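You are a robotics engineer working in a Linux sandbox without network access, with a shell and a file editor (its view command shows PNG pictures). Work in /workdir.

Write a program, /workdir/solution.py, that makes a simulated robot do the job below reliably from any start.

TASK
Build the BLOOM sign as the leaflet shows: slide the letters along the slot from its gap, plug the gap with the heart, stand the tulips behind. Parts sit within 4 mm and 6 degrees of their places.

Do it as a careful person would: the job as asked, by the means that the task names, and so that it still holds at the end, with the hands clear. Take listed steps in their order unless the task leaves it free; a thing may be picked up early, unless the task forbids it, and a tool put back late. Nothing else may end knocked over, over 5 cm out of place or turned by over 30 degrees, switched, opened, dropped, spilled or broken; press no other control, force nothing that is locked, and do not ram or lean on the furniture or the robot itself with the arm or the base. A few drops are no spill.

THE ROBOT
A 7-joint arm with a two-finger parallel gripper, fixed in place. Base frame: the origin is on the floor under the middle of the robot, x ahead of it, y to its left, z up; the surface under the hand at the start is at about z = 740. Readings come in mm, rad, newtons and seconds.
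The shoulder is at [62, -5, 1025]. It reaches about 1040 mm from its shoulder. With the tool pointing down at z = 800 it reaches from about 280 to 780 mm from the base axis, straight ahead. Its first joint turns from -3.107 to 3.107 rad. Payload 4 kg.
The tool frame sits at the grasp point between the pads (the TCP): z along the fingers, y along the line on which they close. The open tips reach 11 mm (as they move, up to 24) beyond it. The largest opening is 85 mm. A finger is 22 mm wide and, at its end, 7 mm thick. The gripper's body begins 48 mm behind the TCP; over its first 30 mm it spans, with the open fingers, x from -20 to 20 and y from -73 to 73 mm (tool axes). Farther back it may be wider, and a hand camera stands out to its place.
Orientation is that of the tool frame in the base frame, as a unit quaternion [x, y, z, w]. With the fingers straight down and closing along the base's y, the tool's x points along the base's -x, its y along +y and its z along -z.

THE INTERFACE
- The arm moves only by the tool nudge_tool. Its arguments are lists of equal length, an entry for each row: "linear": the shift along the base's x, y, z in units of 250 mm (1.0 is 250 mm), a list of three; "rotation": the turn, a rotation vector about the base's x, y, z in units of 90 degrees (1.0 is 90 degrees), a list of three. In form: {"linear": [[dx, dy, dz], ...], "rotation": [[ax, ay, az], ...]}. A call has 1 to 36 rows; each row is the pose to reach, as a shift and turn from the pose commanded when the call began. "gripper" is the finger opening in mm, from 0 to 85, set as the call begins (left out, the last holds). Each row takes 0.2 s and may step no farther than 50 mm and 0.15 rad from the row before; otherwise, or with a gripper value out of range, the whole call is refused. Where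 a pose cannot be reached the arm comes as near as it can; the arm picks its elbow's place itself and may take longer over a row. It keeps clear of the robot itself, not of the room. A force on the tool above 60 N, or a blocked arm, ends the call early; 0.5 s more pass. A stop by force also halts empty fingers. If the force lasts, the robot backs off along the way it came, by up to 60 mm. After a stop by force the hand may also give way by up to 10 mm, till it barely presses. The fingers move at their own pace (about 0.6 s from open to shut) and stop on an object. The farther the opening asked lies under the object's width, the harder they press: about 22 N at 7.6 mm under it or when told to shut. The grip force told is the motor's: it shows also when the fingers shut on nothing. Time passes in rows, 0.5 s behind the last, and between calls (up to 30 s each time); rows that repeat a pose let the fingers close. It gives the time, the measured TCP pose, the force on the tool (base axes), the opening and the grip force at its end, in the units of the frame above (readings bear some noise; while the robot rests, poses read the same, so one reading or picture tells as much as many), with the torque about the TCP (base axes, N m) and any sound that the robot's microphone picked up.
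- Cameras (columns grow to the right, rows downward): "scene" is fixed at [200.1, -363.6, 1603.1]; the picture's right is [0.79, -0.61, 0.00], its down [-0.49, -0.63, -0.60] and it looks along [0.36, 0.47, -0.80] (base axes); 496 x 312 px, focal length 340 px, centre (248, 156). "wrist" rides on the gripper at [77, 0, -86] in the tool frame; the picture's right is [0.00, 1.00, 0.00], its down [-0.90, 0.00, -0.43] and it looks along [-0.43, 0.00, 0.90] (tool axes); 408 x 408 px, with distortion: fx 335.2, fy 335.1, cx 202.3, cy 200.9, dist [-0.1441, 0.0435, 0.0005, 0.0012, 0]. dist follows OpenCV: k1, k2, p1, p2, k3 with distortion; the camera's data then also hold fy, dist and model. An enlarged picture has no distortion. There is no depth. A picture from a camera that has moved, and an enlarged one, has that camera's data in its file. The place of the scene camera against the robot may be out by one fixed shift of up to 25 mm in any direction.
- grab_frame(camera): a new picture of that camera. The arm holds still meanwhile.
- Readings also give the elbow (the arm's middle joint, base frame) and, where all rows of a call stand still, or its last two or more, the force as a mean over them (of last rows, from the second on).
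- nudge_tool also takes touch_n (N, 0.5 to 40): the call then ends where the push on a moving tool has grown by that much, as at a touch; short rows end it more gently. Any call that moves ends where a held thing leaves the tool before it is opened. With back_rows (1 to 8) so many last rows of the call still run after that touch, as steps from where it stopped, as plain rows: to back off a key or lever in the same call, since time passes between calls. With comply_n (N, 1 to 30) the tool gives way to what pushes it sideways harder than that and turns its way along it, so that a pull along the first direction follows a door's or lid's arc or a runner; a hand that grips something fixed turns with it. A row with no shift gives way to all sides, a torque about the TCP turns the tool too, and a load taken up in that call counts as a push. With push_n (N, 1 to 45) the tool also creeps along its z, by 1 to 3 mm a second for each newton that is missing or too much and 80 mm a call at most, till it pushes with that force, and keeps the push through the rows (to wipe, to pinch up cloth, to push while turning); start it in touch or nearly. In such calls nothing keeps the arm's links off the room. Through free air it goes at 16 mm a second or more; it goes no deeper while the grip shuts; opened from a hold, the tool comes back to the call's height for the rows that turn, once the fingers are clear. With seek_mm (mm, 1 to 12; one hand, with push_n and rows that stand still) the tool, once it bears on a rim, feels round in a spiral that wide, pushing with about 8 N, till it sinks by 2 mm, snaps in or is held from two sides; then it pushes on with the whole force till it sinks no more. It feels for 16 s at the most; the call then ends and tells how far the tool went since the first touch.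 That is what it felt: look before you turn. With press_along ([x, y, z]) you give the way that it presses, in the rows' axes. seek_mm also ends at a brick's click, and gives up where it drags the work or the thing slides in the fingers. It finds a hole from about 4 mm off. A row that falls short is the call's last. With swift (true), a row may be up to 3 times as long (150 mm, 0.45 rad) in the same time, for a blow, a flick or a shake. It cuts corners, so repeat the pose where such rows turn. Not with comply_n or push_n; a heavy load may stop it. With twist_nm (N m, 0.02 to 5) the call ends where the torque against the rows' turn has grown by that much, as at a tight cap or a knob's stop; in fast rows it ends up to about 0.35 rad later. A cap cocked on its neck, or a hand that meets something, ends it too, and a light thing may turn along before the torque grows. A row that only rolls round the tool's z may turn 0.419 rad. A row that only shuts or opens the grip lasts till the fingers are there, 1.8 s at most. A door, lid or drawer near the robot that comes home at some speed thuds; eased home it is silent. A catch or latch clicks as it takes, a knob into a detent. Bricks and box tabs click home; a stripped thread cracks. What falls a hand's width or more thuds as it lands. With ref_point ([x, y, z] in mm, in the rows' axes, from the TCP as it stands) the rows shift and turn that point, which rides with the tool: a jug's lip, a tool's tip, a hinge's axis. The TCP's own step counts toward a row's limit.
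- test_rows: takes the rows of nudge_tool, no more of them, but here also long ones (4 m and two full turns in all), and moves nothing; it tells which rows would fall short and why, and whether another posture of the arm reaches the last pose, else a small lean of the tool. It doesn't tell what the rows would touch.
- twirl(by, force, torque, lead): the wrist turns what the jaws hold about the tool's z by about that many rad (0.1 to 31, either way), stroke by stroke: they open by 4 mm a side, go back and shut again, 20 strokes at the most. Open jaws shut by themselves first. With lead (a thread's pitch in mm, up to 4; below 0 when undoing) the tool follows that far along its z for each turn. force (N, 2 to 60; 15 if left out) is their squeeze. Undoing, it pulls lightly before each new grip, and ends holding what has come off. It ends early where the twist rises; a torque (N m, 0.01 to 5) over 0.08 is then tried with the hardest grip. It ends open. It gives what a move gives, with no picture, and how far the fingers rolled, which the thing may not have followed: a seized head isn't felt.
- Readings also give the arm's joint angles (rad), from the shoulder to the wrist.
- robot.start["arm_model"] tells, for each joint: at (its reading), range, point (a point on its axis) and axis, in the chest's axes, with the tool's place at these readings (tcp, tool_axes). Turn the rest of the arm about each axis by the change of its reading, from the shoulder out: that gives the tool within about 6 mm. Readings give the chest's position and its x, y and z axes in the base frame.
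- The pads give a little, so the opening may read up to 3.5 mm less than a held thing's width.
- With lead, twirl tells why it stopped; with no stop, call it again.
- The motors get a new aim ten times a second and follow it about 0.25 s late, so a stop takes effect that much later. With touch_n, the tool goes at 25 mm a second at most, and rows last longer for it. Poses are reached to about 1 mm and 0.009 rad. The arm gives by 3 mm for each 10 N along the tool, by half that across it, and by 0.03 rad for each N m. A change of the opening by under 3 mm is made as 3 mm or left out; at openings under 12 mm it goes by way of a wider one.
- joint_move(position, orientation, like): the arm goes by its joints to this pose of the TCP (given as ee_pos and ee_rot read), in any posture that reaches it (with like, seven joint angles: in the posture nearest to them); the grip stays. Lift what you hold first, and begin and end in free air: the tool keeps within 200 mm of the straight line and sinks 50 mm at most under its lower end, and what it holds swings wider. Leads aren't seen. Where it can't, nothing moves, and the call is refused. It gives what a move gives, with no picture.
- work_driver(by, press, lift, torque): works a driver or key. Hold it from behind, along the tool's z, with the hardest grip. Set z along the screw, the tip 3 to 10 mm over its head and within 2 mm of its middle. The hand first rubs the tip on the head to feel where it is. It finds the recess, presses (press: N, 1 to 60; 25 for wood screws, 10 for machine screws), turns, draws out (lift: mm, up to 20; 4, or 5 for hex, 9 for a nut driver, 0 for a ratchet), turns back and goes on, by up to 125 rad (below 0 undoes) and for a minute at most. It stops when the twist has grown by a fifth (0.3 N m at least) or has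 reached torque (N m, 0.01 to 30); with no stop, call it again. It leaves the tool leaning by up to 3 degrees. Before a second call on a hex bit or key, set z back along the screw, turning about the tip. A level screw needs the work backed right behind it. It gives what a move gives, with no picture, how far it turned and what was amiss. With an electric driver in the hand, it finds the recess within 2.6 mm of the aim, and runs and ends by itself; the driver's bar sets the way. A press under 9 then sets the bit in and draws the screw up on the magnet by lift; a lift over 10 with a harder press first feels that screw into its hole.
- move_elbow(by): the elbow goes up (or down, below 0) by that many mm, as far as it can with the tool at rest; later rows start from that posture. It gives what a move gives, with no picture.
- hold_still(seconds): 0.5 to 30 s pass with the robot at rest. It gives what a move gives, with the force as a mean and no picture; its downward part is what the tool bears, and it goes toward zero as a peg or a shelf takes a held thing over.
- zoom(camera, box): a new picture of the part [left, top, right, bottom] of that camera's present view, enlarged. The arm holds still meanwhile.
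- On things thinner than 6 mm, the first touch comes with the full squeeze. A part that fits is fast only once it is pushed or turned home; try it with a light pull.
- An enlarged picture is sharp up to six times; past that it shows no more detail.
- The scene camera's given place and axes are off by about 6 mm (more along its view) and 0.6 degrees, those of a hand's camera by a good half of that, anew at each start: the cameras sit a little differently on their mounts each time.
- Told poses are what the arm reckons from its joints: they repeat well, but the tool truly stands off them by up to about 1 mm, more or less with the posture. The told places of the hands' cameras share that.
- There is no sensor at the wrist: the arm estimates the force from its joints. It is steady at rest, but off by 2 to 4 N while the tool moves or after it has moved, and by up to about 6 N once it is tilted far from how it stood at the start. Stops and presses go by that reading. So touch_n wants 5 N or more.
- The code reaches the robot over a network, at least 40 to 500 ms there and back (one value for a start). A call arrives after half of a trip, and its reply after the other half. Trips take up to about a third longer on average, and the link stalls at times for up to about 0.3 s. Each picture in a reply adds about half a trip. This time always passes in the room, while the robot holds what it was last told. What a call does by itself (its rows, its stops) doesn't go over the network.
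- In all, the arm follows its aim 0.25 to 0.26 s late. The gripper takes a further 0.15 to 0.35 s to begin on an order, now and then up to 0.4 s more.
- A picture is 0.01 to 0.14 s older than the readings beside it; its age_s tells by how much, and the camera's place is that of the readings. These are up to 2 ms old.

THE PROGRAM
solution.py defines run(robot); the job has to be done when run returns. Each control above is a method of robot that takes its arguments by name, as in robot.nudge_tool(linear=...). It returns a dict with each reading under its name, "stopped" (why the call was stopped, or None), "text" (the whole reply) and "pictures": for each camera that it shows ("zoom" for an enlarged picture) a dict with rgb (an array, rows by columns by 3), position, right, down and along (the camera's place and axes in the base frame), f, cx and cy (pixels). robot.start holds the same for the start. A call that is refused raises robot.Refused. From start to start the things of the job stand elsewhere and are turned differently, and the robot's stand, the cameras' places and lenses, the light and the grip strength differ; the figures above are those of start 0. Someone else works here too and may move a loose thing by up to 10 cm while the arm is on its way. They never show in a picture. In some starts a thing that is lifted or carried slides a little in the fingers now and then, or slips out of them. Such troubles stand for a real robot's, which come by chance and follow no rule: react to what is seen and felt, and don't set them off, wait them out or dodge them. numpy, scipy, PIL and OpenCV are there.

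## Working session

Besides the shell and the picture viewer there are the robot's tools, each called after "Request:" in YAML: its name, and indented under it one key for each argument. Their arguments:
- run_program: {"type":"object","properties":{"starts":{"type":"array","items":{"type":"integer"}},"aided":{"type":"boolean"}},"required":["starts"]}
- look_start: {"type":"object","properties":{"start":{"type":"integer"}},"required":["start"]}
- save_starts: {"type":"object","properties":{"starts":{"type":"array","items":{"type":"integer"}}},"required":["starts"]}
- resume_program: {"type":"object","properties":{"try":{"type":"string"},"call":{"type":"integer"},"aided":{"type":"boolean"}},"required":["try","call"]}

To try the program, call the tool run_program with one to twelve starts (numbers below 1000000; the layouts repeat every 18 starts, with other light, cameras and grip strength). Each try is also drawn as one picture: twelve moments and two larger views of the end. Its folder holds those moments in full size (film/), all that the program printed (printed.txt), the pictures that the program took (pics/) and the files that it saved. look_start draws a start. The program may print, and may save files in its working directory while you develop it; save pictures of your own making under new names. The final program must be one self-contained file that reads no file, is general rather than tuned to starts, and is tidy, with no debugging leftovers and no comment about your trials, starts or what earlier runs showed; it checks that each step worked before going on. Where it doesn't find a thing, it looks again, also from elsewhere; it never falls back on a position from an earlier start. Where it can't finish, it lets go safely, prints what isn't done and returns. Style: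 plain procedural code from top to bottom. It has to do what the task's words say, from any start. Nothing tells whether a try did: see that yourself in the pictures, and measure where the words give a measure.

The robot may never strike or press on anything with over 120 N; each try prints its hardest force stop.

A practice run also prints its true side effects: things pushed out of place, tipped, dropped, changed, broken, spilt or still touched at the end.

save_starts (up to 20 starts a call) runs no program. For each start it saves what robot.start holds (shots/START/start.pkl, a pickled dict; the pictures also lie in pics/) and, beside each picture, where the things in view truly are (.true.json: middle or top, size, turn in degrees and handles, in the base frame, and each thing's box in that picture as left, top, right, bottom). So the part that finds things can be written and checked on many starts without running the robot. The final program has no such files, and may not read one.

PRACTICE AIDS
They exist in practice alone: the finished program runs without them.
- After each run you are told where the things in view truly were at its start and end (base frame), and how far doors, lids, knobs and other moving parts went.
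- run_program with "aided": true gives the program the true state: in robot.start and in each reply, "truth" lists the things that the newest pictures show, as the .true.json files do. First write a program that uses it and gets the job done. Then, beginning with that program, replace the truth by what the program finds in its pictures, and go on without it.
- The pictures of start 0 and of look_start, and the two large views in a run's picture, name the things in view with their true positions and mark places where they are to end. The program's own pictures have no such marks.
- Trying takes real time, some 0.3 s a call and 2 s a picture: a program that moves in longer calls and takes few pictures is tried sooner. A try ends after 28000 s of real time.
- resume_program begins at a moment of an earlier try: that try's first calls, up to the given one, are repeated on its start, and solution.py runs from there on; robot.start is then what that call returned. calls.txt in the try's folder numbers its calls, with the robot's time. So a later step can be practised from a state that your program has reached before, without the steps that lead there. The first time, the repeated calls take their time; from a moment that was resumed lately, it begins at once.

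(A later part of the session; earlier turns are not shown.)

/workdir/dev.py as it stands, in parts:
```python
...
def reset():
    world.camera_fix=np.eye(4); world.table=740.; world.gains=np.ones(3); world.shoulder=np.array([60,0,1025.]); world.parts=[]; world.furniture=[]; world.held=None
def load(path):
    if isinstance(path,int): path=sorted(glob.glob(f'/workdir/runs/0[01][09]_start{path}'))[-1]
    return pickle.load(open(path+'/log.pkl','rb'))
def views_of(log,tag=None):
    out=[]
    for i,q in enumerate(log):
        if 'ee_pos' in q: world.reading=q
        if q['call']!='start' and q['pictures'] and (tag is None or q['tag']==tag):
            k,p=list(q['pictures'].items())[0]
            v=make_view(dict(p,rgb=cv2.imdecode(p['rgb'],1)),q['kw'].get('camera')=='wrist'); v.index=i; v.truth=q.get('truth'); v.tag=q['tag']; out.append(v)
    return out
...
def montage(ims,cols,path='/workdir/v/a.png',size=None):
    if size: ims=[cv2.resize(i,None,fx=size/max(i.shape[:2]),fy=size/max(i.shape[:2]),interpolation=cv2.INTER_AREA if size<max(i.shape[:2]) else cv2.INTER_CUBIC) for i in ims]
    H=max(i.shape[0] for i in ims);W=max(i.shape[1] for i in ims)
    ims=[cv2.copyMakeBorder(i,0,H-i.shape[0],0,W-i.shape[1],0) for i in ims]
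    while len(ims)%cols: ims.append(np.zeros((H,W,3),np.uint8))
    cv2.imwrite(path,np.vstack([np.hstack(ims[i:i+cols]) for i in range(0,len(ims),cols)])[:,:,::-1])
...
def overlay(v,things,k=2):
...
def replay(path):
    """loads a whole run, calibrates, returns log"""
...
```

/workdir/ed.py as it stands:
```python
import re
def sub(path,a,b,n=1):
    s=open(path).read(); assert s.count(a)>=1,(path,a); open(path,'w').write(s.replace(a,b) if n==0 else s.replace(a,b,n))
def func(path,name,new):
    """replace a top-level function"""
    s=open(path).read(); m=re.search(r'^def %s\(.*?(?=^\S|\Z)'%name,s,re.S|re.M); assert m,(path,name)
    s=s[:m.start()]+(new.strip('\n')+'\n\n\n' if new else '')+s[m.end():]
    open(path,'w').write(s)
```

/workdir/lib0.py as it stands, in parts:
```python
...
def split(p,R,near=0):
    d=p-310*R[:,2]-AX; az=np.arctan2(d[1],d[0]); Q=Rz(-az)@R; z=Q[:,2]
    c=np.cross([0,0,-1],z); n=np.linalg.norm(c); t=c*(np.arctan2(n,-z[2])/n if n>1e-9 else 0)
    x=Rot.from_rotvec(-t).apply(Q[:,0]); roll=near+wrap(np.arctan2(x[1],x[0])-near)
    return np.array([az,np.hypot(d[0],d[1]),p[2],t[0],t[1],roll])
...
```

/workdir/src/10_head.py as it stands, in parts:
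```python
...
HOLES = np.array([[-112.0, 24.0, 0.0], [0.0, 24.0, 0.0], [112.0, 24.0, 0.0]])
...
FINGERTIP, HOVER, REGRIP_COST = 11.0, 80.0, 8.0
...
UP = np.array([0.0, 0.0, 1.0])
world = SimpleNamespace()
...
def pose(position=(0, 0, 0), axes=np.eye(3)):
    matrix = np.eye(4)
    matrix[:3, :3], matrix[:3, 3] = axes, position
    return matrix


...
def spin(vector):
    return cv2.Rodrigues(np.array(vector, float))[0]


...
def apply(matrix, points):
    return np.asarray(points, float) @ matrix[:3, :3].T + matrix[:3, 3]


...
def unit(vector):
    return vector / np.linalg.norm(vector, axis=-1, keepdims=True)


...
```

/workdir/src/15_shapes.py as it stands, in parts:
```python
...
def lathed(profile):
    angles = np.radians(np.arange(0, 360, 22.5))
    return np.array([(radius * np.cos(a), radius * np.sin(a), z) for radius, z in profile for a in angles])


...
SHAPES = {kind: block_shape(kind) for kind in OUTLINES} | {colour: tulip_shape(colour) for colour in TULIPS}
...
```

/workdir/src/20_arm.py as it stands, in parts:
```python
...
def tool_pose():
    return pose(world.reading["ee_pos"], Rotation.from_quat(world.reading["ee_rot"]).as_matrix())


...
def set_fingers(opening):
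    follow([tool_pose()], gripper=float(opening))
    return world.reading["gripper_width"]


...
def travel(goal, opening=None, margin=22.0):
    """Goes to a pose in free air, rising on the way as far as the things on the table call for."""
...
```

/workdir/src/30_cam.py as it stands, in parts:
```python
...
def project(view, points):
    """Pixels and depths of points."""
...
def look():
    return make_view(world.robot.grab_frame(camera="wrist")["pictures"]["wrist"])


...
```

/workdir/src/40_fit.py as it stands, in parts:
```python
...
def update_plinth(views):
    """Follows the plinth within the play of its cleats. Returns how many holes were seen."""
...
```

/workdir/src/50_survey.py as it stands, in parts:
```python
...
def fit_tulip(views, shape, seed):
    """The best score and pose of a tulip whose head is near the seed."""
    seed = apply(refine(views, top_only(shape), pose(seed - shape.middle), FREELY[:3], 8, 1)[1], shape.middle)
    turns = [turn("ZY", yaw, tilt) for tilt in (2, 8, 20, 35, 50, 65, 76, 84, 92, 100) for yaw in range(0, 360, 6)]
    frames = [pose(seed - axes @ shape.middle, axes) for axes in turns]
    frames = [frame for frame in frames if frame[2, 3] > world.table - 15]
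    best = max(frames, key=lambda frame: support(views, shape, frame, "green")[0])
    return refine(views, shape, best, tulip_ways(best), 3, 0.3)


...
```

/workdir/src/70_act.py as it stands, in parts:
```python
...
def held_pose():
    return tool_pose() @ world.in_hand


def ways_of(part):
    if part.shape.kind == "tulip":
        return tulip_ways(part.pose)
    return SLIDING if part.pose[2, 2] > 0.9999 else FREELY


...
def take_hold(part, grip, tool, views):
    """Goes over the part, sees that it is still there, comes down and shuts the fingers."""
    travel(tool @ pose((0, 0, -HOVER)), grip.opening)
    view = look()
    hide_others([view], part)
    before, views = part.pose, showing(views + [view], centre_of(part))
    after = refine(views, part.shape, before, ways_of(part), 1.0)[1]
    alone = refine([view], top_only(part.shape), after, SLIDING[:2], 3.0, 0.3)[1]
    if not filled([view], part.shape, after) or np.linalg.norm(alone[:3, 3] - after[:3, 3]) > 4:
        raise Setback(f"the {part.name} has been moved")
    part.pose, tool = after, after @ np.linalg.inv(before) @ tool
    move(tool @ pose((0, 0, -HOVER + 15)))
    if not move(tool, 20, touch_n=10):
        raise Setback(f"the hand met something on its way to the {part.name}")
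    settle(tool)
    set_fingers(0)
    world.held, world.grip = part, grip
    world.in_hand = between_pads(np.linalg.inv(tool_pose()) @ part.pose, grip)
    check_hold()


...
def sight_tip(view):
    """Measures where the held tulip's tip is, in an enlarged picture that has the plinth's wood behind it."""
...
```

Request:
run_program:
  starts: [10,2,7,12]
  aided: true

```text
start 10: the program ran to its end; ended at 625 s after 290 calls; force stops 0; side effects: none; picture: runs/013_start10/film.png
truly, at the start (base frame, mm): sign letter b middle [592.0, -489.0, 782.0], turned 17.0 degrees; sign letter l middle [461.0, -224.0, 782.0], turned 103.0 degrees; sign letter o middle [696.0, 213.0, 781.0], turned -15.0 degrees; sign letter o middle [558.0, 171.0, 781.0], turned 163.0 degrees; sign letter m middle [702.0, -328.0, 782.0], turned -124.0 degrees; heart block middle [379.0, 110.0, 771.0], turned 78.0 degrees; red wooden tulip middle [698.0, -172.0, 818.0], turned -92.0 degrees; yellow wooden tulip middle [703.0, -32.0, 818.0], turned -92.0 degrees; purple wooden tulip middle [701.0, -102.0, 818.0], turned -92.0 degrees
truly, at the end (base frame, mm): sign letter b middle [572.0, 84.0, 794.0], turned -90.0 degrees; sign letter l middle [572.0, 29.0, 794.0], turned -90.0 degrees; sign letter o middle [572.0, -27.0, 793.0], turned 90.0 degrees; sign letter o middle [572.0, -83.0, 793.0], turned -90.0 degrees; sign letter m middle [572.0, -139.0, 794.0], turned -90.0 degrees; heart block middle [573.0, -200.0, 783.0], turned -90.0 degrees; red wooden tulip middle [615.0, 55.0, 820.0], turned -15.0 degrees; yellow wooden tulip middle [615.0, -58.0, 820.0], turned 46.0 degrees; purple wooden tulip middle [616.0, -170.0, 820.0], turned 50.0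 degrees; slotted sign plinth middle [590.0, -60.0, 755.0], turned -90.0 degrees; drying block middle [698.0, -101.0, 755.0], turned -92.0 degrees
[34] take_stock B L O O M heart red yellow purple
[47] take_hold B w 13.6 s 50 tilt 12
[74] take_hold L w 13.6 s 50 tilt 12
[97] take_hold O w 14.1 s 50 tilt 0
[125] take_hold O w 14.1 s 50 tilt 0
[131] lower_into short 18.3 F [0.0, -0.2, 0.4]
   [132] feel_into stopped in row 1: it sank and bears again, or is held from two sides; the commanded pose i [572.2, -201.1, 810.0] [-1.1, -0.3, -0.6]
[132] feel_into short 0.2
[136] slide_home end [-0.5, -2.0, 0.2]
[152] take_hold M w 13.6 s 50 tilt 5
[180] take_hold heart w 14.1 s 42 tilt 0
[185] lower_into short 15.9 F [0.1, -1.8, -1.2]
[186] feel_into short -0.6
[203] take_hold yellow w 31.2 s 124 tilt 23
[207] refit_in_hand moved [-3.3, -1.1, 1.1] err[0.6, 2.7, 0.7] tilt 1.7/0
[212] refit_in_hand moved [2.8, -0.6, -1.2] err[0.8, 1.2, 0.3] tilt 1.4/2
[217] lower_into short 22.3 F [-0.4, -1.3, -0.4]
[219] refit_in_hand moved [0.4, -0.3, -0.2] err[0.6, 1.4, 0.8] tilt 0.6/1
[224] lower_into short 22.0 F [-0.4, -1.4, 0.8]
[226] refit_in_hand moved [0.7, -0.1, -0.3] err[1.3, 0.9, 0.6] tilt 0.6/2
[248] take_hold purple w 31.2 s 124 tilt 22
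[252] refit_in_hand moved [-2.6, -1.6, 0.5] err[1.3, 0.3, 1.7] tilt 1.4/1
[255] refit_in_hand moved [0.7, -0.5, -0.3] err[1.6, -0.2, 1.7] tilt 0.2/1
[276] take_hold red w 31.2 s 124 tilt 22
[279] refit_in_hand moved [-2.3, -0.6, 1.2] err[1.0, 1.7, 0.8] tilt 1.4/0
[281] refit_in_hand moved [0.9, -0.6, -0.4] err[0.5, 1.3, 0.6] tilt 0.5/1
The sign is built.
calls 291 pictures 68 robot s 625.0 real s 1282 cpu s 70

start 2: the program ran to its end; ended at 575 s after 276 calls; force stops 0; side effects: none; picture: runs/013_start2/film.png
truly, at the start (base frame, mm): sign letter b middle [748.0, -298.0, 782.0], turned -50.0 degrees; sign letter l middle [533.0, -237.0, 782.0], turned 26.0 degrees; sign letter o middle [655.0, 344.0, 781.0], turned 118.0 degrees; sign letter o middle [463.0, 360.0, 781.0], turned -101.0 degrees; sign letter m middle [691.0, -205.0, 782.0], turned 105.0 degrees; heart block middle [605.0, 440.0, 771.0], turned -26.0 degrees; red wooden tulip middle [690.0, -94.0, 751.0], turned 48.0 degrees; yellow wooden tulip middle [712.0, 109.0, 818.0], turned -90.0 degrees; purple wooden tulip middle [712.0, 39.0, 818.0], turned -90.0 degrees
truly, at the end (base frame, mm): sign letter b middle [571.0, 185.0, 794.0], turned -90.0 degrees; sign letter l middle [571.0, 129.0, 794.0], turned -90.0 degrees; sign letter o middle [571.0, 18.0, 793.0], turned 90.0 degrees; sign letter o middle [571.0, 73.0, 793.0], turned 90.0 degrees; sign letter m middle [571.0, -38.0, 794.0], turned -90.0 degrees; heart block middle [570.0, -98.0, 783.0], turned 90.0 degrees; red wooden tulip middle [509.0, 5.0, 751.0], turned 0.0 degrees; yellow wooden tulip middle [613.0, 40.0, 820.0], turned 50.0 degrees; purple wooden tulip middle [613.0, -71.0, 820.0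], turned 64.0 degrees; slotted sign plinth middle [589.0, 41.0, 755.0], turned -90.0 degrees; drying block middle [710.0, 40.0, 755.0], turned -90.0 degrees
[34] take_stock B L O O M heart red yellow purple
[48] take_hold B w 13.6 s 50 tilt 12
[76] take_hold L w 13.6 s 50 tilt 12
[101] take_hold O w 14.0 s 50 tilt 0
[130] take_hold O w 14.0 s 50 tilt 0
[158] take_hold M w 14.0 s 50 tilt 0
[184] take_hold heart w 14.0 s 42 tilt 0
[207] take_hold purple w 31.1 s 124 tilt 23
[211] refit_in_hand moved [-5.4, 2.0, 2.5] err[-2.3, 2.5, 1.2] tilt 2.9/1
[216] update_plinth err[-2.2, 2.4, 1.0] tilt 0.2/3
[216] refit_in_hand moved [5.4, -0.3, -2.2] err[-1.9, -0.0, 1.0] tilt 2.7/3
[237] take_hold yellow w 31.5 s 124 tilt 22
[241] refit_in_hand moved [-3.1, 0.9, 1.7] err[-1.7, 0.2, 0.9] tilt 1.8/0
[246] refit_in_hand moved [1.5, -0.3, -0.6] err[-1.6, -0.7, 0.7] tilt 1.2/2
[267] take_hold red w 8.0 s 82 tilt 0
[272] set_down ok
~~~~~^^
  File "solution.py", line 1385, in next_step
    work_on(*options[0])
    ~~~~~~~^^^^^^^^^^^^^
  File "solution.py", line 1321, in work_on
    views = inspect(part)
  File "solution.py", line 1448, in g
    try: r=f(*a,**k)
           ~^^^^^^^^
  File "solution.py", line 970, in inspect
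    fits = fit_thing(views, [rival.shape for rival in rivals], centre_of(part))
  File "solution.py", line 852, in fit_thing
    return [fit_tulip(views, shape, seed) for shape in shapes]
            ~~~~~~~~~^^^^^^^^^^^^^^^^^^^^
  File "solution.py", line 840, in fit_tulip
    best = max(frames, key=lambda frame: support(views, shape, frame, "green")[0])
ValueError: max() iterable argument is empty

calls 277 pictures 65 robot s 574.8 real s 1180 cpu s 83

start 7: the program ran to its end; ended at 699 s after 334 calls; force stops 0; side effects: none; picture: runs/013_start7/film.png
truly, at the start (base frame, mm): sign letter b middle [665.0, -313.0, 782.0], turned -147.0 degrees; sign letter l middle [473.0, -132.0, 782.0], turned 81.0 degrees; sign letter o middle [620.0, 423.0, 781.0], turned -90.0 degrees; sign letter o middle [510.0, 357.0, 781.0], turned -40.0 degrees; sign letter m middle [730.0, -280.0, 782.0], turned 93.0 degrees; heart block middle [508.0, 24.0, 771.0], turned 87.0 degrees; red wooden tulip middle [783.0, -159.0, 751.0], turned -39.0 degrees; yellow wooden tulip middle [719.0, 64.0, 751.0], turned 83.0 degrees; purple wooden tulip middle [738.0, -47.0, 818.0], turned -79.0 degrees; slotted sign plinth middle [590.0, 40.0, 755.0], turned -90.0 degrees; drying block middle [736.0, -46.0, 755.0], turned -79.0 degrees
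truly, at the end (base frame, mm): sign letter b middle [573.0, 185.0, 794.0], turned -90.0 degrees; sign letter l middle [573.0, 129.0, 794.0], turned -90.0 degrees; sign letter o middle [572.0, 17.0, 793.0], turned -90.0 degrees; sign letter o middle [572.0, 73.0, 793.0], turned 90.0 degrees; sign letter m middle [572.0, -38.0, 794.0], turned -90.0 degrees; heart block middle [572.0, -99.0, 783.0], turned -90.0 degrees; red wooden tulip middle [613.0, 155.0, 820.0], turned -177.0 degrees; yellow wooden tulip middle [614.0, 41.0, 820.0], turned 176.0 degrees; purple wooden tulip middle [614.0, -71.0, 820.0], turned 56.0 degrees; slotted sign plinth middle [590.0, 41.0, 755.0], turned -90.0 degrees; drying block middle [736.0, -46.0, 755.0], turned -79.0 degrees
[34] take_stock B L O O M heart red yellow purple
[47] take_hold B w 14.0 s 50 tilt 0
[59] slide_home end [-2.2, 0.0, 0.5]
[76] take_hold L w 13.6 s 50 tilt 12
[104] take_hold O w 14.0 s 50 tilt 0
[112] lower_into short 17.7 F [0.7, -0.5, 2.2]
   [113] feel_into stopped in row 1: it sank and bears again, or is held from two sides; the commanded pose i [572.0, -100.8, 808.2] [-0.8, -0.7, 2.5]
[113] feel_into short -2.1
[117] slide_home end [-1.3, -2.0, -1.4]
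[134] take_hold O w 13.6 s 50 tilt 12
[162] take_hold M w 14.0 s 50 tilt 12
[191] take_hold heart w 14.0 s 42 tilt 5
[216] take_hold purple w 31.2 s 124 tilt 23
[220] refit_in_hand moved [-1.5, -0.9, 1.1] err[0.8, 2.1, -0.2] tilt 1.1/0
[225] update_plinth err[1.4, 2.7, -0.1] tilt 0.1/1
[225] refit_in_hand moved [2.3, 0.2, -1.0] err[1.4, 1.7, -0.1] tilt 1.3/1
[246] take_hold red w 31.6 s 124 tilt 53
[249] refit_in_hand moved [-2.6, -3.8, 0.6] err[0.7, 0.8, 0.2] tilt 1.1/0
[254] update_plinth err[3.0, 1.4, 0.7] tilt 0.3/1
[254] refit_in_hand moved [1.2, 1.8, -0.7] err[2.3, 0.7, 0.7] tilt 0.8/1
[259] lower_into short 22.6 F [0.0, -0.2, 1.6]
[261] refit_in_hand moved [0.5, 2.5, -0.4] err[1.8, 0.6, -0.3] tilt 1.2/1
[266] confirm red err[3.0, -1.5, -0.2] tilt 0.0/3
[279] take_hold yellow w 8.0 s 26 tilt 0
[284] set_down ok
[295] take_hold yellow w 31.6 s 124 tilt 54
[299] refit_in_hand moved [-2.6, 0.2, 2.9] err[1.0, 3.1, -0.0] tilt 1.7/1
[304] refit_in_hand moved [2.5, -0.6, -1.4] err[1.8, 1.2, 0.1] tilt 1.4/1
[309] lower_into short 22.2 F [0.5, -1.5, 2.7]
[311] refit_in_hand moved [0.2, 0.5, -0.2] err[1.5, 1.3, 0.2] tilt 0.7/1
[316] lower_into short 22.0 F [0.2, 0.3, 3.9]
[318] refit_in_hand moved [0.5, 0.5, -0.3] err[0.9, 1.2, 0.4] tilt 0.5/1
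[323] lower_into short 22.1 F [-0.4, -0.7, 3.0]
[325] refit_in_hand moved [0.9, 0.3, -0.6] err[0.9, 0.8, -0.1] tilt 0.7/1
The sign is built.
calls 335 pictures 73 robot s 698.7 real s 1445 cpu s 128

start 12: the program ran to its end; ended at 584 s after 280 calls; force stops 0; side effects: none; picture: runs/013_start12/film.png
truly, at the start (base frame, mm): sign letter b middle [512.0, -610.0, 782.0], turned 10.0 degrees; sign letter l middle [555.0, -407.0, 782.0], turned -89.0 degrees; sign letter o middle [631.0, 253.0, 781.0], turned -170.0 degrees; sign letter o middle [489.0, 176.0, 781.0], turned 66.0 degrees; sign letter m middle [666.0, -367.0, 782.0], turned -19.0 degrees; heart block middle [625.0, 160.0, 771.0], turned -26.0 degrees; red wooden tulip middle [753.0, -267.0, 751.0], turned -139.0 degrees; yellow wooden tulip middle [722.0, -36.0, 818.0], turned -79.0 degrees; purple wooden tulip middle [735.0, -105.0, 818.0], turned -79.0 degrees; slotted sign plinth middle [590.0, -110.0, 755.0], turned -90.0 degrees; drying block middle [733.0, -104.0, 755.0], turned -79.0 degrees; sign leaflet middle [853.0, 231.0, 873.0], turned -86.0 degrees
truly, at the end (base frame, mm): sign letter b middle [571.0, 35.0, 794.0], turned -90.0 degrees; sign letter l middle [571.0, -21.0, 794.0], turned -90.0 degrees; sign letter o middle [571.0, -77.0, 793.0], turned 90.0 degrees; sign letter o middle [571.0, -132.0, 793.0], turned 90.0 degrees; sign letter m middle [570.0, -188.0, 794.0], turned -90.0 degrees; heart block middle [571.0, -250.0, 783.0], turned 90.0 degrees; red wooden tulip middle [525.0, -133.0, 751.0], turned 170.0 degrees; yellow wooden tulip middle [612.0, -107.0, 820.0], turned 54.0 degrees; purple wooden tulip middle [613.0, -219.0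, 820.0], turned 63.0 degrees; slotted sign plinth middle [589.0, -109.0, 755.0], turned -90.0 degrees; drying block middle [733.0, -104.0, 755.0], turned -79.0 degrees
[34] take_stock B L O O M heart red yellow purple
[48] take_hold B w 14.0 s 50 tilt 24
[61] slide_home end [-3.2, -0.1, 0.4]
[77] take_hold L w 14.0 s 50 tilt 12
[105] take_hold O w 14.0 s 50 tilt 0
[117] slide_home end [-2.0, 0.2, -0.1]
[132] take_hold O w 14.0 s 50 tilt 0
[160] take_hold M w 13.6 s 50 tilt 12
[172] slide_home end [-3.5, -0.1, 0.6]
[188] take_hold heart w 14.0 s 42 tilt 0
[212] take_hold purple w 31.2 s 124 tilt 23
[216] refit_in_hand moved [-4.0, 2.5, 2.1] err[-1.7, 1.2, 1.0] tilt 2.3/1
[221] refit_in_hand moved [3.4, -0.2, -1.4] err[-1.3, -0.1, 1.0] tilt 1.4/2
[243] take_hold yellow w 31.2 s 124 tilt 22
[247] refit_in_hand moved [-4.7, 1.3, 1.8] err[-1.6, 1.4, 1.7] tilt 2.2/0
[252] update_plinth err[-2.3, 1.5, 1.3] tilt 0.4/3
[252] refit_in_hand moved [3.3, -2.4, -1.4] err[-1.2, 0.1, 1.3] tilt 2.0/3
[271] take_hold red w 8.0 s 82 tilt 12
   [275] sound None
[276] set_down ok
~~~~~^^
  File "solution.py", line 1385, in next_step
    work_on(*options[0])
    ~~~~~~~^^^^^^^^^^^^^
  File "solution.py", line 1321, in work_on
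    views = inspect(part)
  File "solution.py", line 1448, in g
    try: r=f(*a,**k)
           ~^^^^^^^^
  File "solution.py", line 970, in inspect
    fits = fit_thing(views, [rival.shape for rival in rivals], centre_of(part))
  File "solution.py", line 852, in fit_thing
    return [fit_tulip(views, shape, seed) for shape in shapes]
            ~~~~~~~~~^^^^^^^^^^^^^^^^^^^^
  File "solution.py", line 840, in fit_tulip
    best = max(frames, key=lambda frame: support(views, shape, frame, "green")[0])
ValueError: max() iterable argument is empty

calls 281 pictures 65 robot s 583.9 real s 1185 cpu s 89
```

```bash
cd /workdir; cat > t19.py <<'E'
from dev import *
ims=[]
for arg in sys.argv[1:]:
    path,a,b=arg.split(':'); a=int(a); b=int(b)
    log=replay('runs/'+path)
    V=[v for v in views_of(log) if a<=v.index<=b]; ims+=[v.rgb for v in V]
    for i in range(a,min(b+1,len(log))):
        q=log[i]
        extra=[l for l in q['text'].split('\n') if 'heard' in l or 'sound' in l]
        print(i,q['tag'],q['call'],q.get('ee_pos',''),q.get('force',''),q.get('gripper_width',''),(q.get('stopped') or '')[:30],extra or '',[(t['centre'],t['tilt']) for t in q.get('truth') or [] if os.environ.get('N','red') in t['name']] if q['pictures'] else '')
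montage(ims,4,size=340)
E
python t19.py 013_start2:258:276 013_start12:262:280
```

```text
258 inspect zoom      [([690.0, -94.0, 751.0], 84)]
259 take_hold nudge_tool [696.5, -101.1, 850.0] [1.0, -1.0, -0.4] 26.2   
260 take_hold grab_frame      [([690.0, -94.0, 751.0], 84)]
261 take_hold nudge_tool [696.5, -101.7, 836.3] [0.5, 0.7, 0.5] 26.2   
262 take_hold nudge_tool [696.1, -101.5, 769.8] [0.5, 0.4, 1.1] 26.2   
263 take_hold nudge_tool [696.3, -100.9, 770.5] [-0.6, 0.7, 0.8] 26.2   
264 take_hold nudge_tool [696.3, -101.7, 770.0] [0.7, -0.7, 1.2] 26.2   
265 take_hold nudge_tool [696.0, -101.6, 770.2] [0.1, 0.5, -0.3] 26.2   
266 take_hold nudge_tool [696.0, -101.4, 770.4] [1.2, 0.1, 0.5] 26.2   
267 take_hold nudge_tool [696.1, -101.4, 770.6] [1.1, 0.2, 0.7] 8.0   
268  nudge_tool [696.0, -101.5, 806.0] [0.2, 0.1, -0.3] 8.0   
269 set_down nudge_tool [463.0, 30.3, 824.1] [1.1, -1.3, -0.3] 8.0   
270 set_down nudge_tool [463.9, 30.0, 793.4] [-0.2, 0.2, 0.4] 8.0   
271 set_down nudge_tool [463.6, 30.5, 793.3] [-0.1, -1.0, 0.4] 25.9   
272 set_down nudge_tool [463.3, 30.6, 873.5] [-0.2, -0.2, 1.4] 25.9   
273 inspect nudge_tool [538.5, 24.0, 902.0] [-1.5, 0.6, -0.5] 85.0   
274 inspect zoom      [([509.0, 5.0, 751.0], 84)]
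275 inspect nudge_tool [452.8, 3.2, 919.2] [0.5, 0.9, -0.1] 85.0   
276 inspect zoom      [([509.0, 5.0, 751.0], 84)]
262 inspect zoom      [([753.0, -267.0, 751.0], 84)]
263 take_hold nudge_tool [732.1, -243.0, 848.0] [0.3, 0.1, 0.4] 25.6   
264 take_hold grab_frame      [([753.0, -267.0, 751.0], 84)]
265 take_hold nudge_tool [732.9, -246.3, 833.0] [-0.8, 0.3, 3.6] 25.6   
266 take_hold nudge_tool [742.8, -256.0, 771.4] [-0.9, 1.3, 0.1] 25.6   
267 take_hold nudge_tool [742.1, -255.9, 769.4] [-1.6, 1.0, 1.5] 25.6   
268 take_hold nudge_tool [742.2, -255.6, 771.2] [-0.9, 1.0, 1.3] 25.6   
269 take_hold nudge_tool [742.5, -255.4, 770.0] [0.2, 0.7, 0.7] 25.6   
270 take_hold nudge_tool [743.7, -256.2, 770.1] [-1.6, 0.7, 1.7] 25.6   
271 take_hold nudge_tool [743.6, -256.2, 769.9] [-1.5, 0.7, 1.7] 8.0   
272  nudge_tool [743.0, -256.7, 805.0] [-0.9, 0.8, -0.2] 8.0   
273 set_down nudge_tool [466.4, -171.8, 870.2] [-0.7, 0.0, 1.9] 8.0   
274 set_down nudge_tool [465.5, -173.3, 838.2] [0.0, 0.4, 1.3] 8.0   
275 set_down nudge_tool [465.5, -173.4, 838.4] [0.0, 0.5, 1.4] 25.6  ['heard: thud'] 
276 set_down nudge_tool [457.3, -188.7, 917.3] [0.2, 1.1, -2.2] 25.6   
277 inspect nudge_tool [540.6, -190.1, 926.7] [-0.1, 0.2, 2.6] 85.2   
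278 inspect zoom      [([525.0, -133.0, 751.0], 85)]
279 inspect nudge_tool [505.9, -104.9, 926.8] [-0.6, -1.0, 1.0] 85.2   
280 inspect zoom      [([525.0, -133.0, 751.0], 85)]
```

View /workdir/v/a.png

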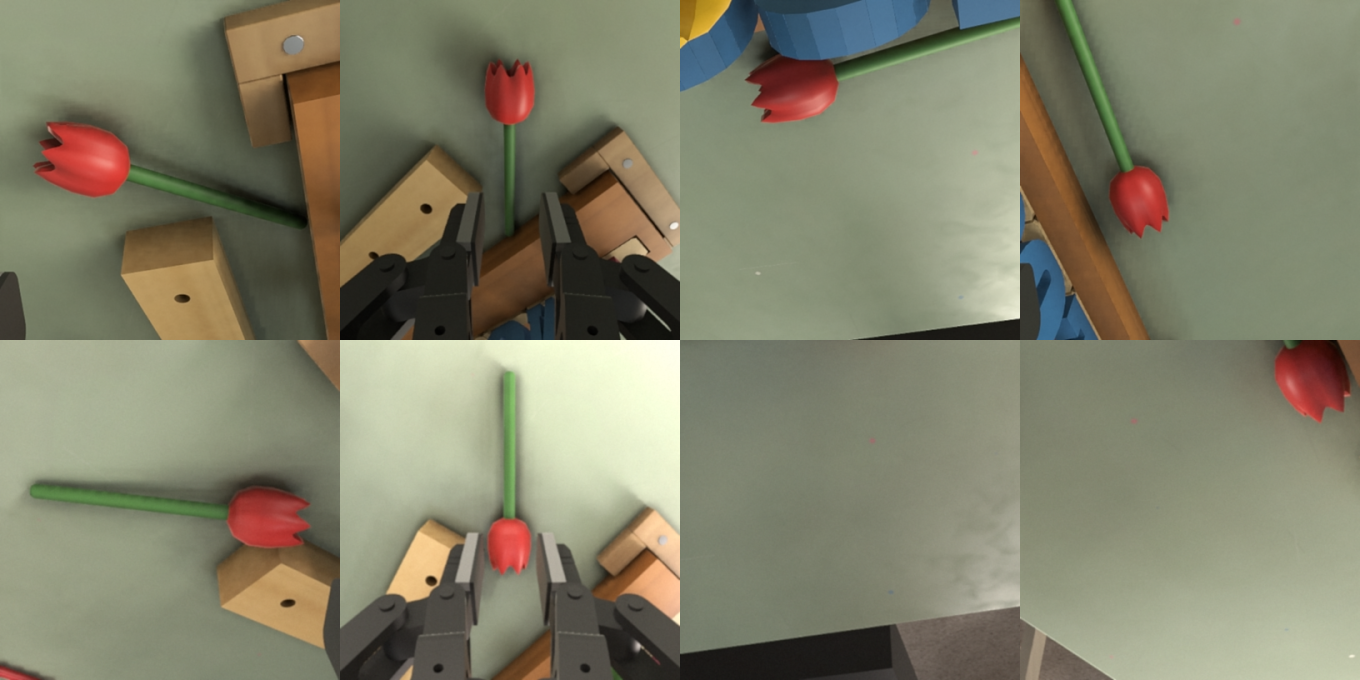

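```bash
cd /workdir; python - <<'E'
from ed import *
sub('src/70_act.py','''    travel(tool @ pose((0, 0, -HOVER)), grip.opening)
    view = look()''','''    if part.shape.kind == "tulip":
        part.pose = tool @ np.linalg.inv(grip.tool)
    travel(tool @ pose((0, 0, -HOVER)), grip.opening)
    view = look()''')
sub('src/50_survey.py','''    frames = [frame for frame in frames if frame[2, 3] > world.table - 15]
''','''    frames = [frame for frame in frames if frame[2, 3] > world.table - 15] or frames
''')
E
cat > t20.py <<'E'
from dev import *
# tip position against the hole, as seen in each tip picture, and the tool poses between
ims=[]
for arg in sys.argv[1:]:
    path,a,b=arg.split(':'); a=int(a); b=int(b)
    log=replay('runs/'+path); V={v.index:v for v in views_of(log) if a<=v.index<=b}
    shape=SHAPES['purple']; inh=None; hole=None
    for i in range(a,b+1):
        q=log[i]
        if 'ee_pos' in q: world.reading=q
        if i in V and q['call']=='zoom':
            v=V[i]
            if hole is None:
                update_plinth([v]); hole=min(apply(world.plinth,HOLES),key=lambda h:np.linalg.norm(h-v.tool[:3,3]))
                inh=np.linalg.inv(v.tool)@pose(hole+20*UP)
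            world.held=SimpleNamespace(shape=shape); world.in_hand=inh; 
            sight_tip(v); inh=world.in_hand; v.free[:]=1
            im=overlay(v,[(shape,held_pose())],1); cv2.polylines(im,[project(v,hole+lathed([(4.25,0)]))[0].round().astype(np.int32)],True,(0,255,255)); ims.append(im[20:220,104:304])
        if inh is not None:
            t=tool_pose(); ax=np.column_stack([unit(t[:3,0]*[1,1,0]),t[:3,1],UP])
            print(i,q['tag'],q['call'],((t@inh)[:3,3]-hole)@ax,q.get('force',''),q.get('ft_torque',''),bool(q.get('stopped')))
montage(ims,7,size=230)
E
python t20.py 013_start10:212:232 013_start7:304:330
```

```text
212  zoom [-24.76   3.01 187.93]   False
213 lower_into nudge_tool [0.04 0.86 2.66] [-0.7, -0.6, -0.5] [0.11, -0.2, -0.03] False
214 lower_into nudge_tool [-2.28  1.43  3.3 ] [-0.6, -1.5, -0.4] [0.2, -0.18, -0.07] False
215 lower_into nudge_tool [-1.77  0.47  3.01] [-1.5, -0.9, -1.0] [0.35, -0.38, -0.12] False
216 lower_into nudge_tool [0.05 0.68 3.15] [-0.9, 0.1, -0.9] [0.03, -0.35, -0.12] False
217 lower_into nudge_tool [-0.62  1.47  0.45] [-0.4, -1.3, -0.4] [0.05, -0.24, -0.18] True
218  nudge_tool [-0.61  1.33  3.75] [-0.2, -0.7, -1.4] [0.31, -0.38, -0.04] False
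219  zoom [ 1.21 -0.    3.76]   False
220 lower_into nudge_tool [-0.81 -0.08  3.  ] [-0.4, -0.7, -1.5] [0.18, -0.22, -0.02] False
221 lower_into nudge_tool [1.71 0.57 3.67] [-1.1, 0.2, -0.5] [-0.04, -0.27, 0.0] False
222 lower_into nudge_tool [-1.36 -0.22  2.82] [-0.6, -1.9, 0.4] [0.23, -0.4, -0.11] False
223 lower_into nudge_tool [2.18 0.62 3.86] [-0.4, 0.2, 0.0] [0.02, -0.1, -0.18] False
224 lower_into nudge_tool [0.94 0.03 0.47] [-0.4, -1.4, 0.8] [0.16, -0.18, -0.1] True
225  nudge_tool [0.91 0.61 3.57] [-1.0, -1.2, -1.5] [0.27, -0.4, -0.2] False
226  zoom [1.78 0.64 3.57]   False
227 lower_into nudge_tool [ 0.22 -0.35  3.1 ] [-0.7, -0.6, -0.5] [0.11, -0.26, -0.02] False
228 lower_into nudge_tool [ 0.65 -0.47  3.1 ] [-0.8, -0.6, -0.6] [0.12, -0.26, -0.02] False
229 lower_into nudge_tool [0.74 0.96 4.  ] [-0.3, -1.9, -0.8] [0.33, -0.3, -0.1] False
230 lower_into nudge_tool [-0.31 -0.03  3.1 ] [-1.7, -1.6, -2.0] [0.34, -0.33, -0.27] False
231 lower_into nudge_tool [ -0.06   0.14 -21.3 ] [0.1, -0.5, 1.0] [0.16, -0.25, -0.02] True
232  nudge_tool [ -0.17   0.43 -21.39] [0.1, -0.5, 0.6] [0.15, -0.26, -0.03] False
304  zoom [-10.88  -3.97 193.6 ]   False
305 lower_into nudge_tool [-2.85 -0.25  3.38] [-0.1, -2.1, 4.1] [0.0, -0.09, -0.06] False
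306 lower_into nudge_tool [-3.1   0.12  3.13] [-0.5, -1.4, 2.9] [-0.07, -0.13, -0.1] False
307 lower_into nudge_tool [-2.63 -1.7   4.43] [-0.1, -0.9, 2.3] [-0.08, 0.06, -0.1] False
308 lower_into nudge_tool [-2.03 -0.63  3.43] [0.3, -0.9, 2.8] [-0.11, 0.0, -0.07] False
309 lower_into nudge_tool [-1.27 -0.22  0.75] [0.5, -1.5, 2.7] [0.0, 0.1, 0.02] True
310  nudge_tool [-1.78  0.12  4.16] [0.3, -0.8, 1.5] [0.07, 0.09, -0.14] False
311  zoom [1.46 1.08 4.17]   False
312 lower_into nudge_tool [0.71 0.86 3.23] [0.2, -1.1, 2.8] [-0.04, 0.08, -0.14] False
313 lower_into nudge_tool [-0.03 -0.8   3.45] [0.4, -0.8, 3.4] [-0.06, 0.1, -0.07] False
314 lower_into nudge_tool [ 0.07 -0.8   3.55] [0.3, -1.0, 3.4] [-0.05, 0.08, -0.07] False
315 lower_into nudge_tool [1.84 0.21 5.05] [0.0, 0.2, 4.3] [-0.27, 0.05, -0.13] False
316 lower_into nudge_tool [1.85 0.92 0.64] [0.2, 0.3, 3.9] [-0.26, 0.08, -0.17] True
317  nudge_tool [0.06 0.61 4.3 ] [1.6, -0.1, 1.8] [0.0, 0.24, -0.03] False
318  zoom [0.71 1.13 4.31]   False
319 lower_into nudge_tool [0.37 0.2  2.8 ] [2.3, -1.2, 2.4] [0.06, 0.33, 0.09] False
320 lower_into nudge_tool [ 1.29 -0.33  4.15] [1.3, -1.2, 0.2] [0.18, 0.25, -0.07] False
321 lower_into nudge_tool [-0.03 -0.85  3.6 ] [1.4, -1.3, 1.5] [0.01, 0.15, 0.06] False
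322 lower_into nudge_tool [ 1.18 -0.23  3.85] [1.3, -1.1, 1.6] [0.06, 0.29, 0.03] False
323 lower_into nudge_tool [ 0.79 -0.29  0.75] [-0.4, -0.7, 3.0] [-0.11, -0.1, -0.09] True
324  nudge_tool [1.4  0.59 3.85] [-0.9, -0.6, 1.4] [0.01, -0.09, -0.18] False
325  zoom [2.46 0.91 3.87]   False
326 lower_into nudge_tool [-0.68  0.13  2.71] [-0.7, -0.1, 2.1] [-0.11, -0.04, -0.15] False
327 lower_into nudge_tool [ 1.97 -0.31  4.5 ] [-0.3, -0.4, 2.7] [-0.17, 0.06, -0.09] False
328 lower_into nudge_tool [-0.43 -0.38  3.31] [-0.2, -1.0, 2.4] [0.0, 0.05, -0.12] False
329 lower_into nudge_tool [ 0.6  -0.64  4.04] [1.2, 0.1, 2.1] [-0.23, 0.13, 0.06] False
330 lower_into nudge_tool [ -0.13   1.53 -21.64] [0.3, -0.2, 3.8] [-0.15, 0.13, 0.02] True
```

View /workdir/v/a.png

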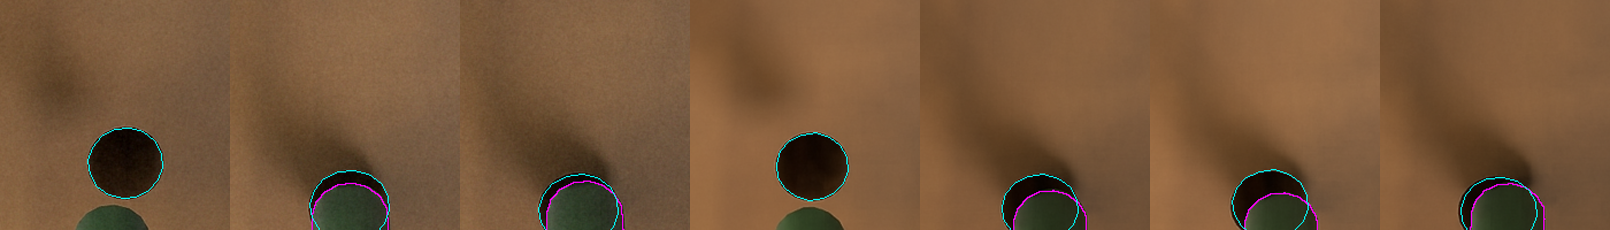

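```bash
cd /workdir; cat > t21.py <<'E'
from dev import *
log=load('runs/013_start10'); reset()
cmd=None
for i in range(203,233):
    q=log[i]
    if q['call']!='nudge_tool': continue
    world.reading=q; m=tool_pose()
    if cmd is None: cmd=m.copy(); pj=np.array(q['joint angles']); continue
    kw=q['kw']; d=np.array(kw['linear'][-1])*250; r=np.array(kw['rotation'][-1])*np.pi/2
    cmd=pose(cmd[:3,3]+d,spin(r)@cmd[:3,:3])
    if q['stopped']: cmd[2,3]=m[2,3]
    j=np.array(q['joint angles'])
    print(i,len(kw['linear']),'d',d,'r',r*1000,'| e',m[:3,3]-cmd[:3,3],Rotation.from_matrix(m[:3,:3]@cmd[:3,:3].T).as_rotvec()*1000,'dj',((j-pj)*1000).round().astype(int)); pj=j
E
python t21.py
```

```text
204 3 d [ 0.  0. 35.] r [0. 0. 0.] | e [-0.3 -0.1 -0.2] [0. 0. 0.] dj [ -5 -42 -22 -40 -44  61  56]
205 36 d [-87.02 -32.99  30.  ] r [  25.1   -18.1  2409.97] | e [ 0.12 -0.61  0.  ] [0.57 4.54 3.7 ] dj [ -159   -38   501  -211 -1211   309 -2913]
206 3 d [ 0.   0.  -1.1] r [ 0. -0.  0.] | e [ 0.02 -0.31 -0.3 ] [-0.68  1.51 -2.69] dj [ 0  0  1  7 -2 -9 -4]
208 2 d [ -0.     0.49 -20.1 ] r [-28.05   7.15   2.71] | e [0.32 0.3  0.  ] [ 2.5  -1.5   4.35] dj [ 18  12  11  33  16 -49   7]
209 1 d [-0.3  -0.61 -0.3 ] r [-3.21  2.93 -7.08] | e [-0.18  0.31  0.2 ] [0.97 1.44 2.54] dj [  3  -4   5   2   3   0 -10]
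210 1 d [ 0.5  -0.01 -0.2 ] r [ 1.54 -2.94  1.8 ] | e [ 0.12 -0.59  0.31] [-0.58  4.38  0.74] dj [ 0  4  0 -5  0  4  0]
211 1 d [-0.3   0.89 -0.1 ] r [ 1.54 -2.94  1.8 ] | e [0.12 0.22 0.11] [ 2.62  0.32 -1.03] dj [ -3  -4  -3  10  -5 -11   5]
213 2 d [ -0.39  -0.83 -16.89] r [21.06 11.44  1.85] | e [ 0.3  -0.25 -0.4 ] [-3.12 -0.16 -3.79] dj [-23  33 -34   4  19 -19  -2]
214 1 d [-0.19  0.47  0.51] r [5.73 0.5  2.74] | e [-0.31  0.18 -0.31] [ 1.55 -1.13  4.76] dj [-5  4 -5 -2 -7  7 14]
215 1 d [ 0.61 -0.43 -0.09] r [-4.67  0.98 -8.55] | e [ 0.17  0.01 -0.52] [ 7.46 -1.12  1.94] dj [ 0  0  2 -2 -2 -2 -7]
216 1 d [-0.49  0.17  0.21] r [-5.91 -0.02  2.82] | e [ 0.66 -0.27 -0.54] [ 0.34 -0.83  2.29] dj [ 7 -5  5  4  7 -3 -7]
217 6 d [ -0.49   0.27 -28.99] r [ 7.12 -0.25 -0.34] | e [0.25 0.06 0.  ] [-6.78 -0.59  2.62] dj [ 1  1  2  7 -1 -9  2]
218 1 d [0. 0. 3.] r [0. 0. 0.] | e [0.45 0.06 0.3 ] [-6.78 -0.59  2.62] dj [ 0 -3  0 -4  0  7 -2]
220 1 d [ 0.24 -0.36 -0.33] r [10.36  2.43 -0.35] | e [ 0.41  0.32 -0.17] [-1.13 -0.66  1.77] dj [ -8  10  -5 -12  -9  12   9]
221 1 d [ 0.04 -0.26  0.47] r [-5.64  0.04  0.86] | e [ 0.27 -0.42  0.07] [-7.26  1.56  1.6 ] dj [ 7 -5  5  2  7 -3 -7]
222 1 d [ 0.14  0.74 -0.23] r [ 6.12 -2.21  0.18] | e [ 0.33  0.04 -0.6 ] [1.14 1.62 0.69] dj [-6  5 -5  0 -9  0  7]
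223 1 d [-0.06 -0.46  0.67] r [-8.4  -0.07  0.91] | e [-0.01 -1.01 -0.17] [-6.31  2.4   0.23] dj [ 6 -5  7  0  9  1 -7]
224 6 d [  0.34   1.04 -29.43] r [ 7.45 -0.77  0.44] | e [ 0.25 -0.95  0.  ] [-12.44   4.6    0.06] dj [ 3  4  1  5 -2 -8  2]
225 1 d [0. 0. 3.] r [0. 0. 0.] | e [-0.45 -1.15  0.1 ] [-10.99   3.28  -0.26] dj [-2 -6  0 -2 -2  7 -2]
227 1 d [ 0.45  0.08 -0.14] r [10.93  0.25  0.49] | e [-0.   -1.13 -0.26] [-10.28   3.55  -0.81] dj [-7  7 -5 -7 -7  5  9]
228 1 d [-0.45 -0.02  0.36] r [-0.72 -0.27  0.59] | e [ 0.45 -1.32 -0.62] [-11.21   2.65  -3.12] dj [ 0  0  0  0  0 -2  0]
229 1 d [-0.45  0.18  0.36] r [0.93 0.9  2.3 ] | e [-0.5  -1.7  -0.08] [-12.15   1.74  -5.42] dj [-1 -5  0  6  0  0  0]
230 1 d [ 0.95  0.38 -0.54] r [0.93 0.9  2.3 ] | e [-0.25 -1.18 -0.44] [-11.4    2.92   2.89] dj [ 3  7  0 -9  4  5  3]
231 6 d [ -0.25  -0.52 -28.64] r [-0.76 -1.25 -8.29] | e [-0.8  -0.97  0.  ] [-10.67   3.29   2.29] dj [  0  23   5  36  -5 -57  14]
232 1 d [0. 0. 0.] r [0. 0. 0.] | e [-0.8  -0.87 -0.1 ] [-10.78   6.05   2.9 ] dj [0 2 0 0 0 0 0]
```

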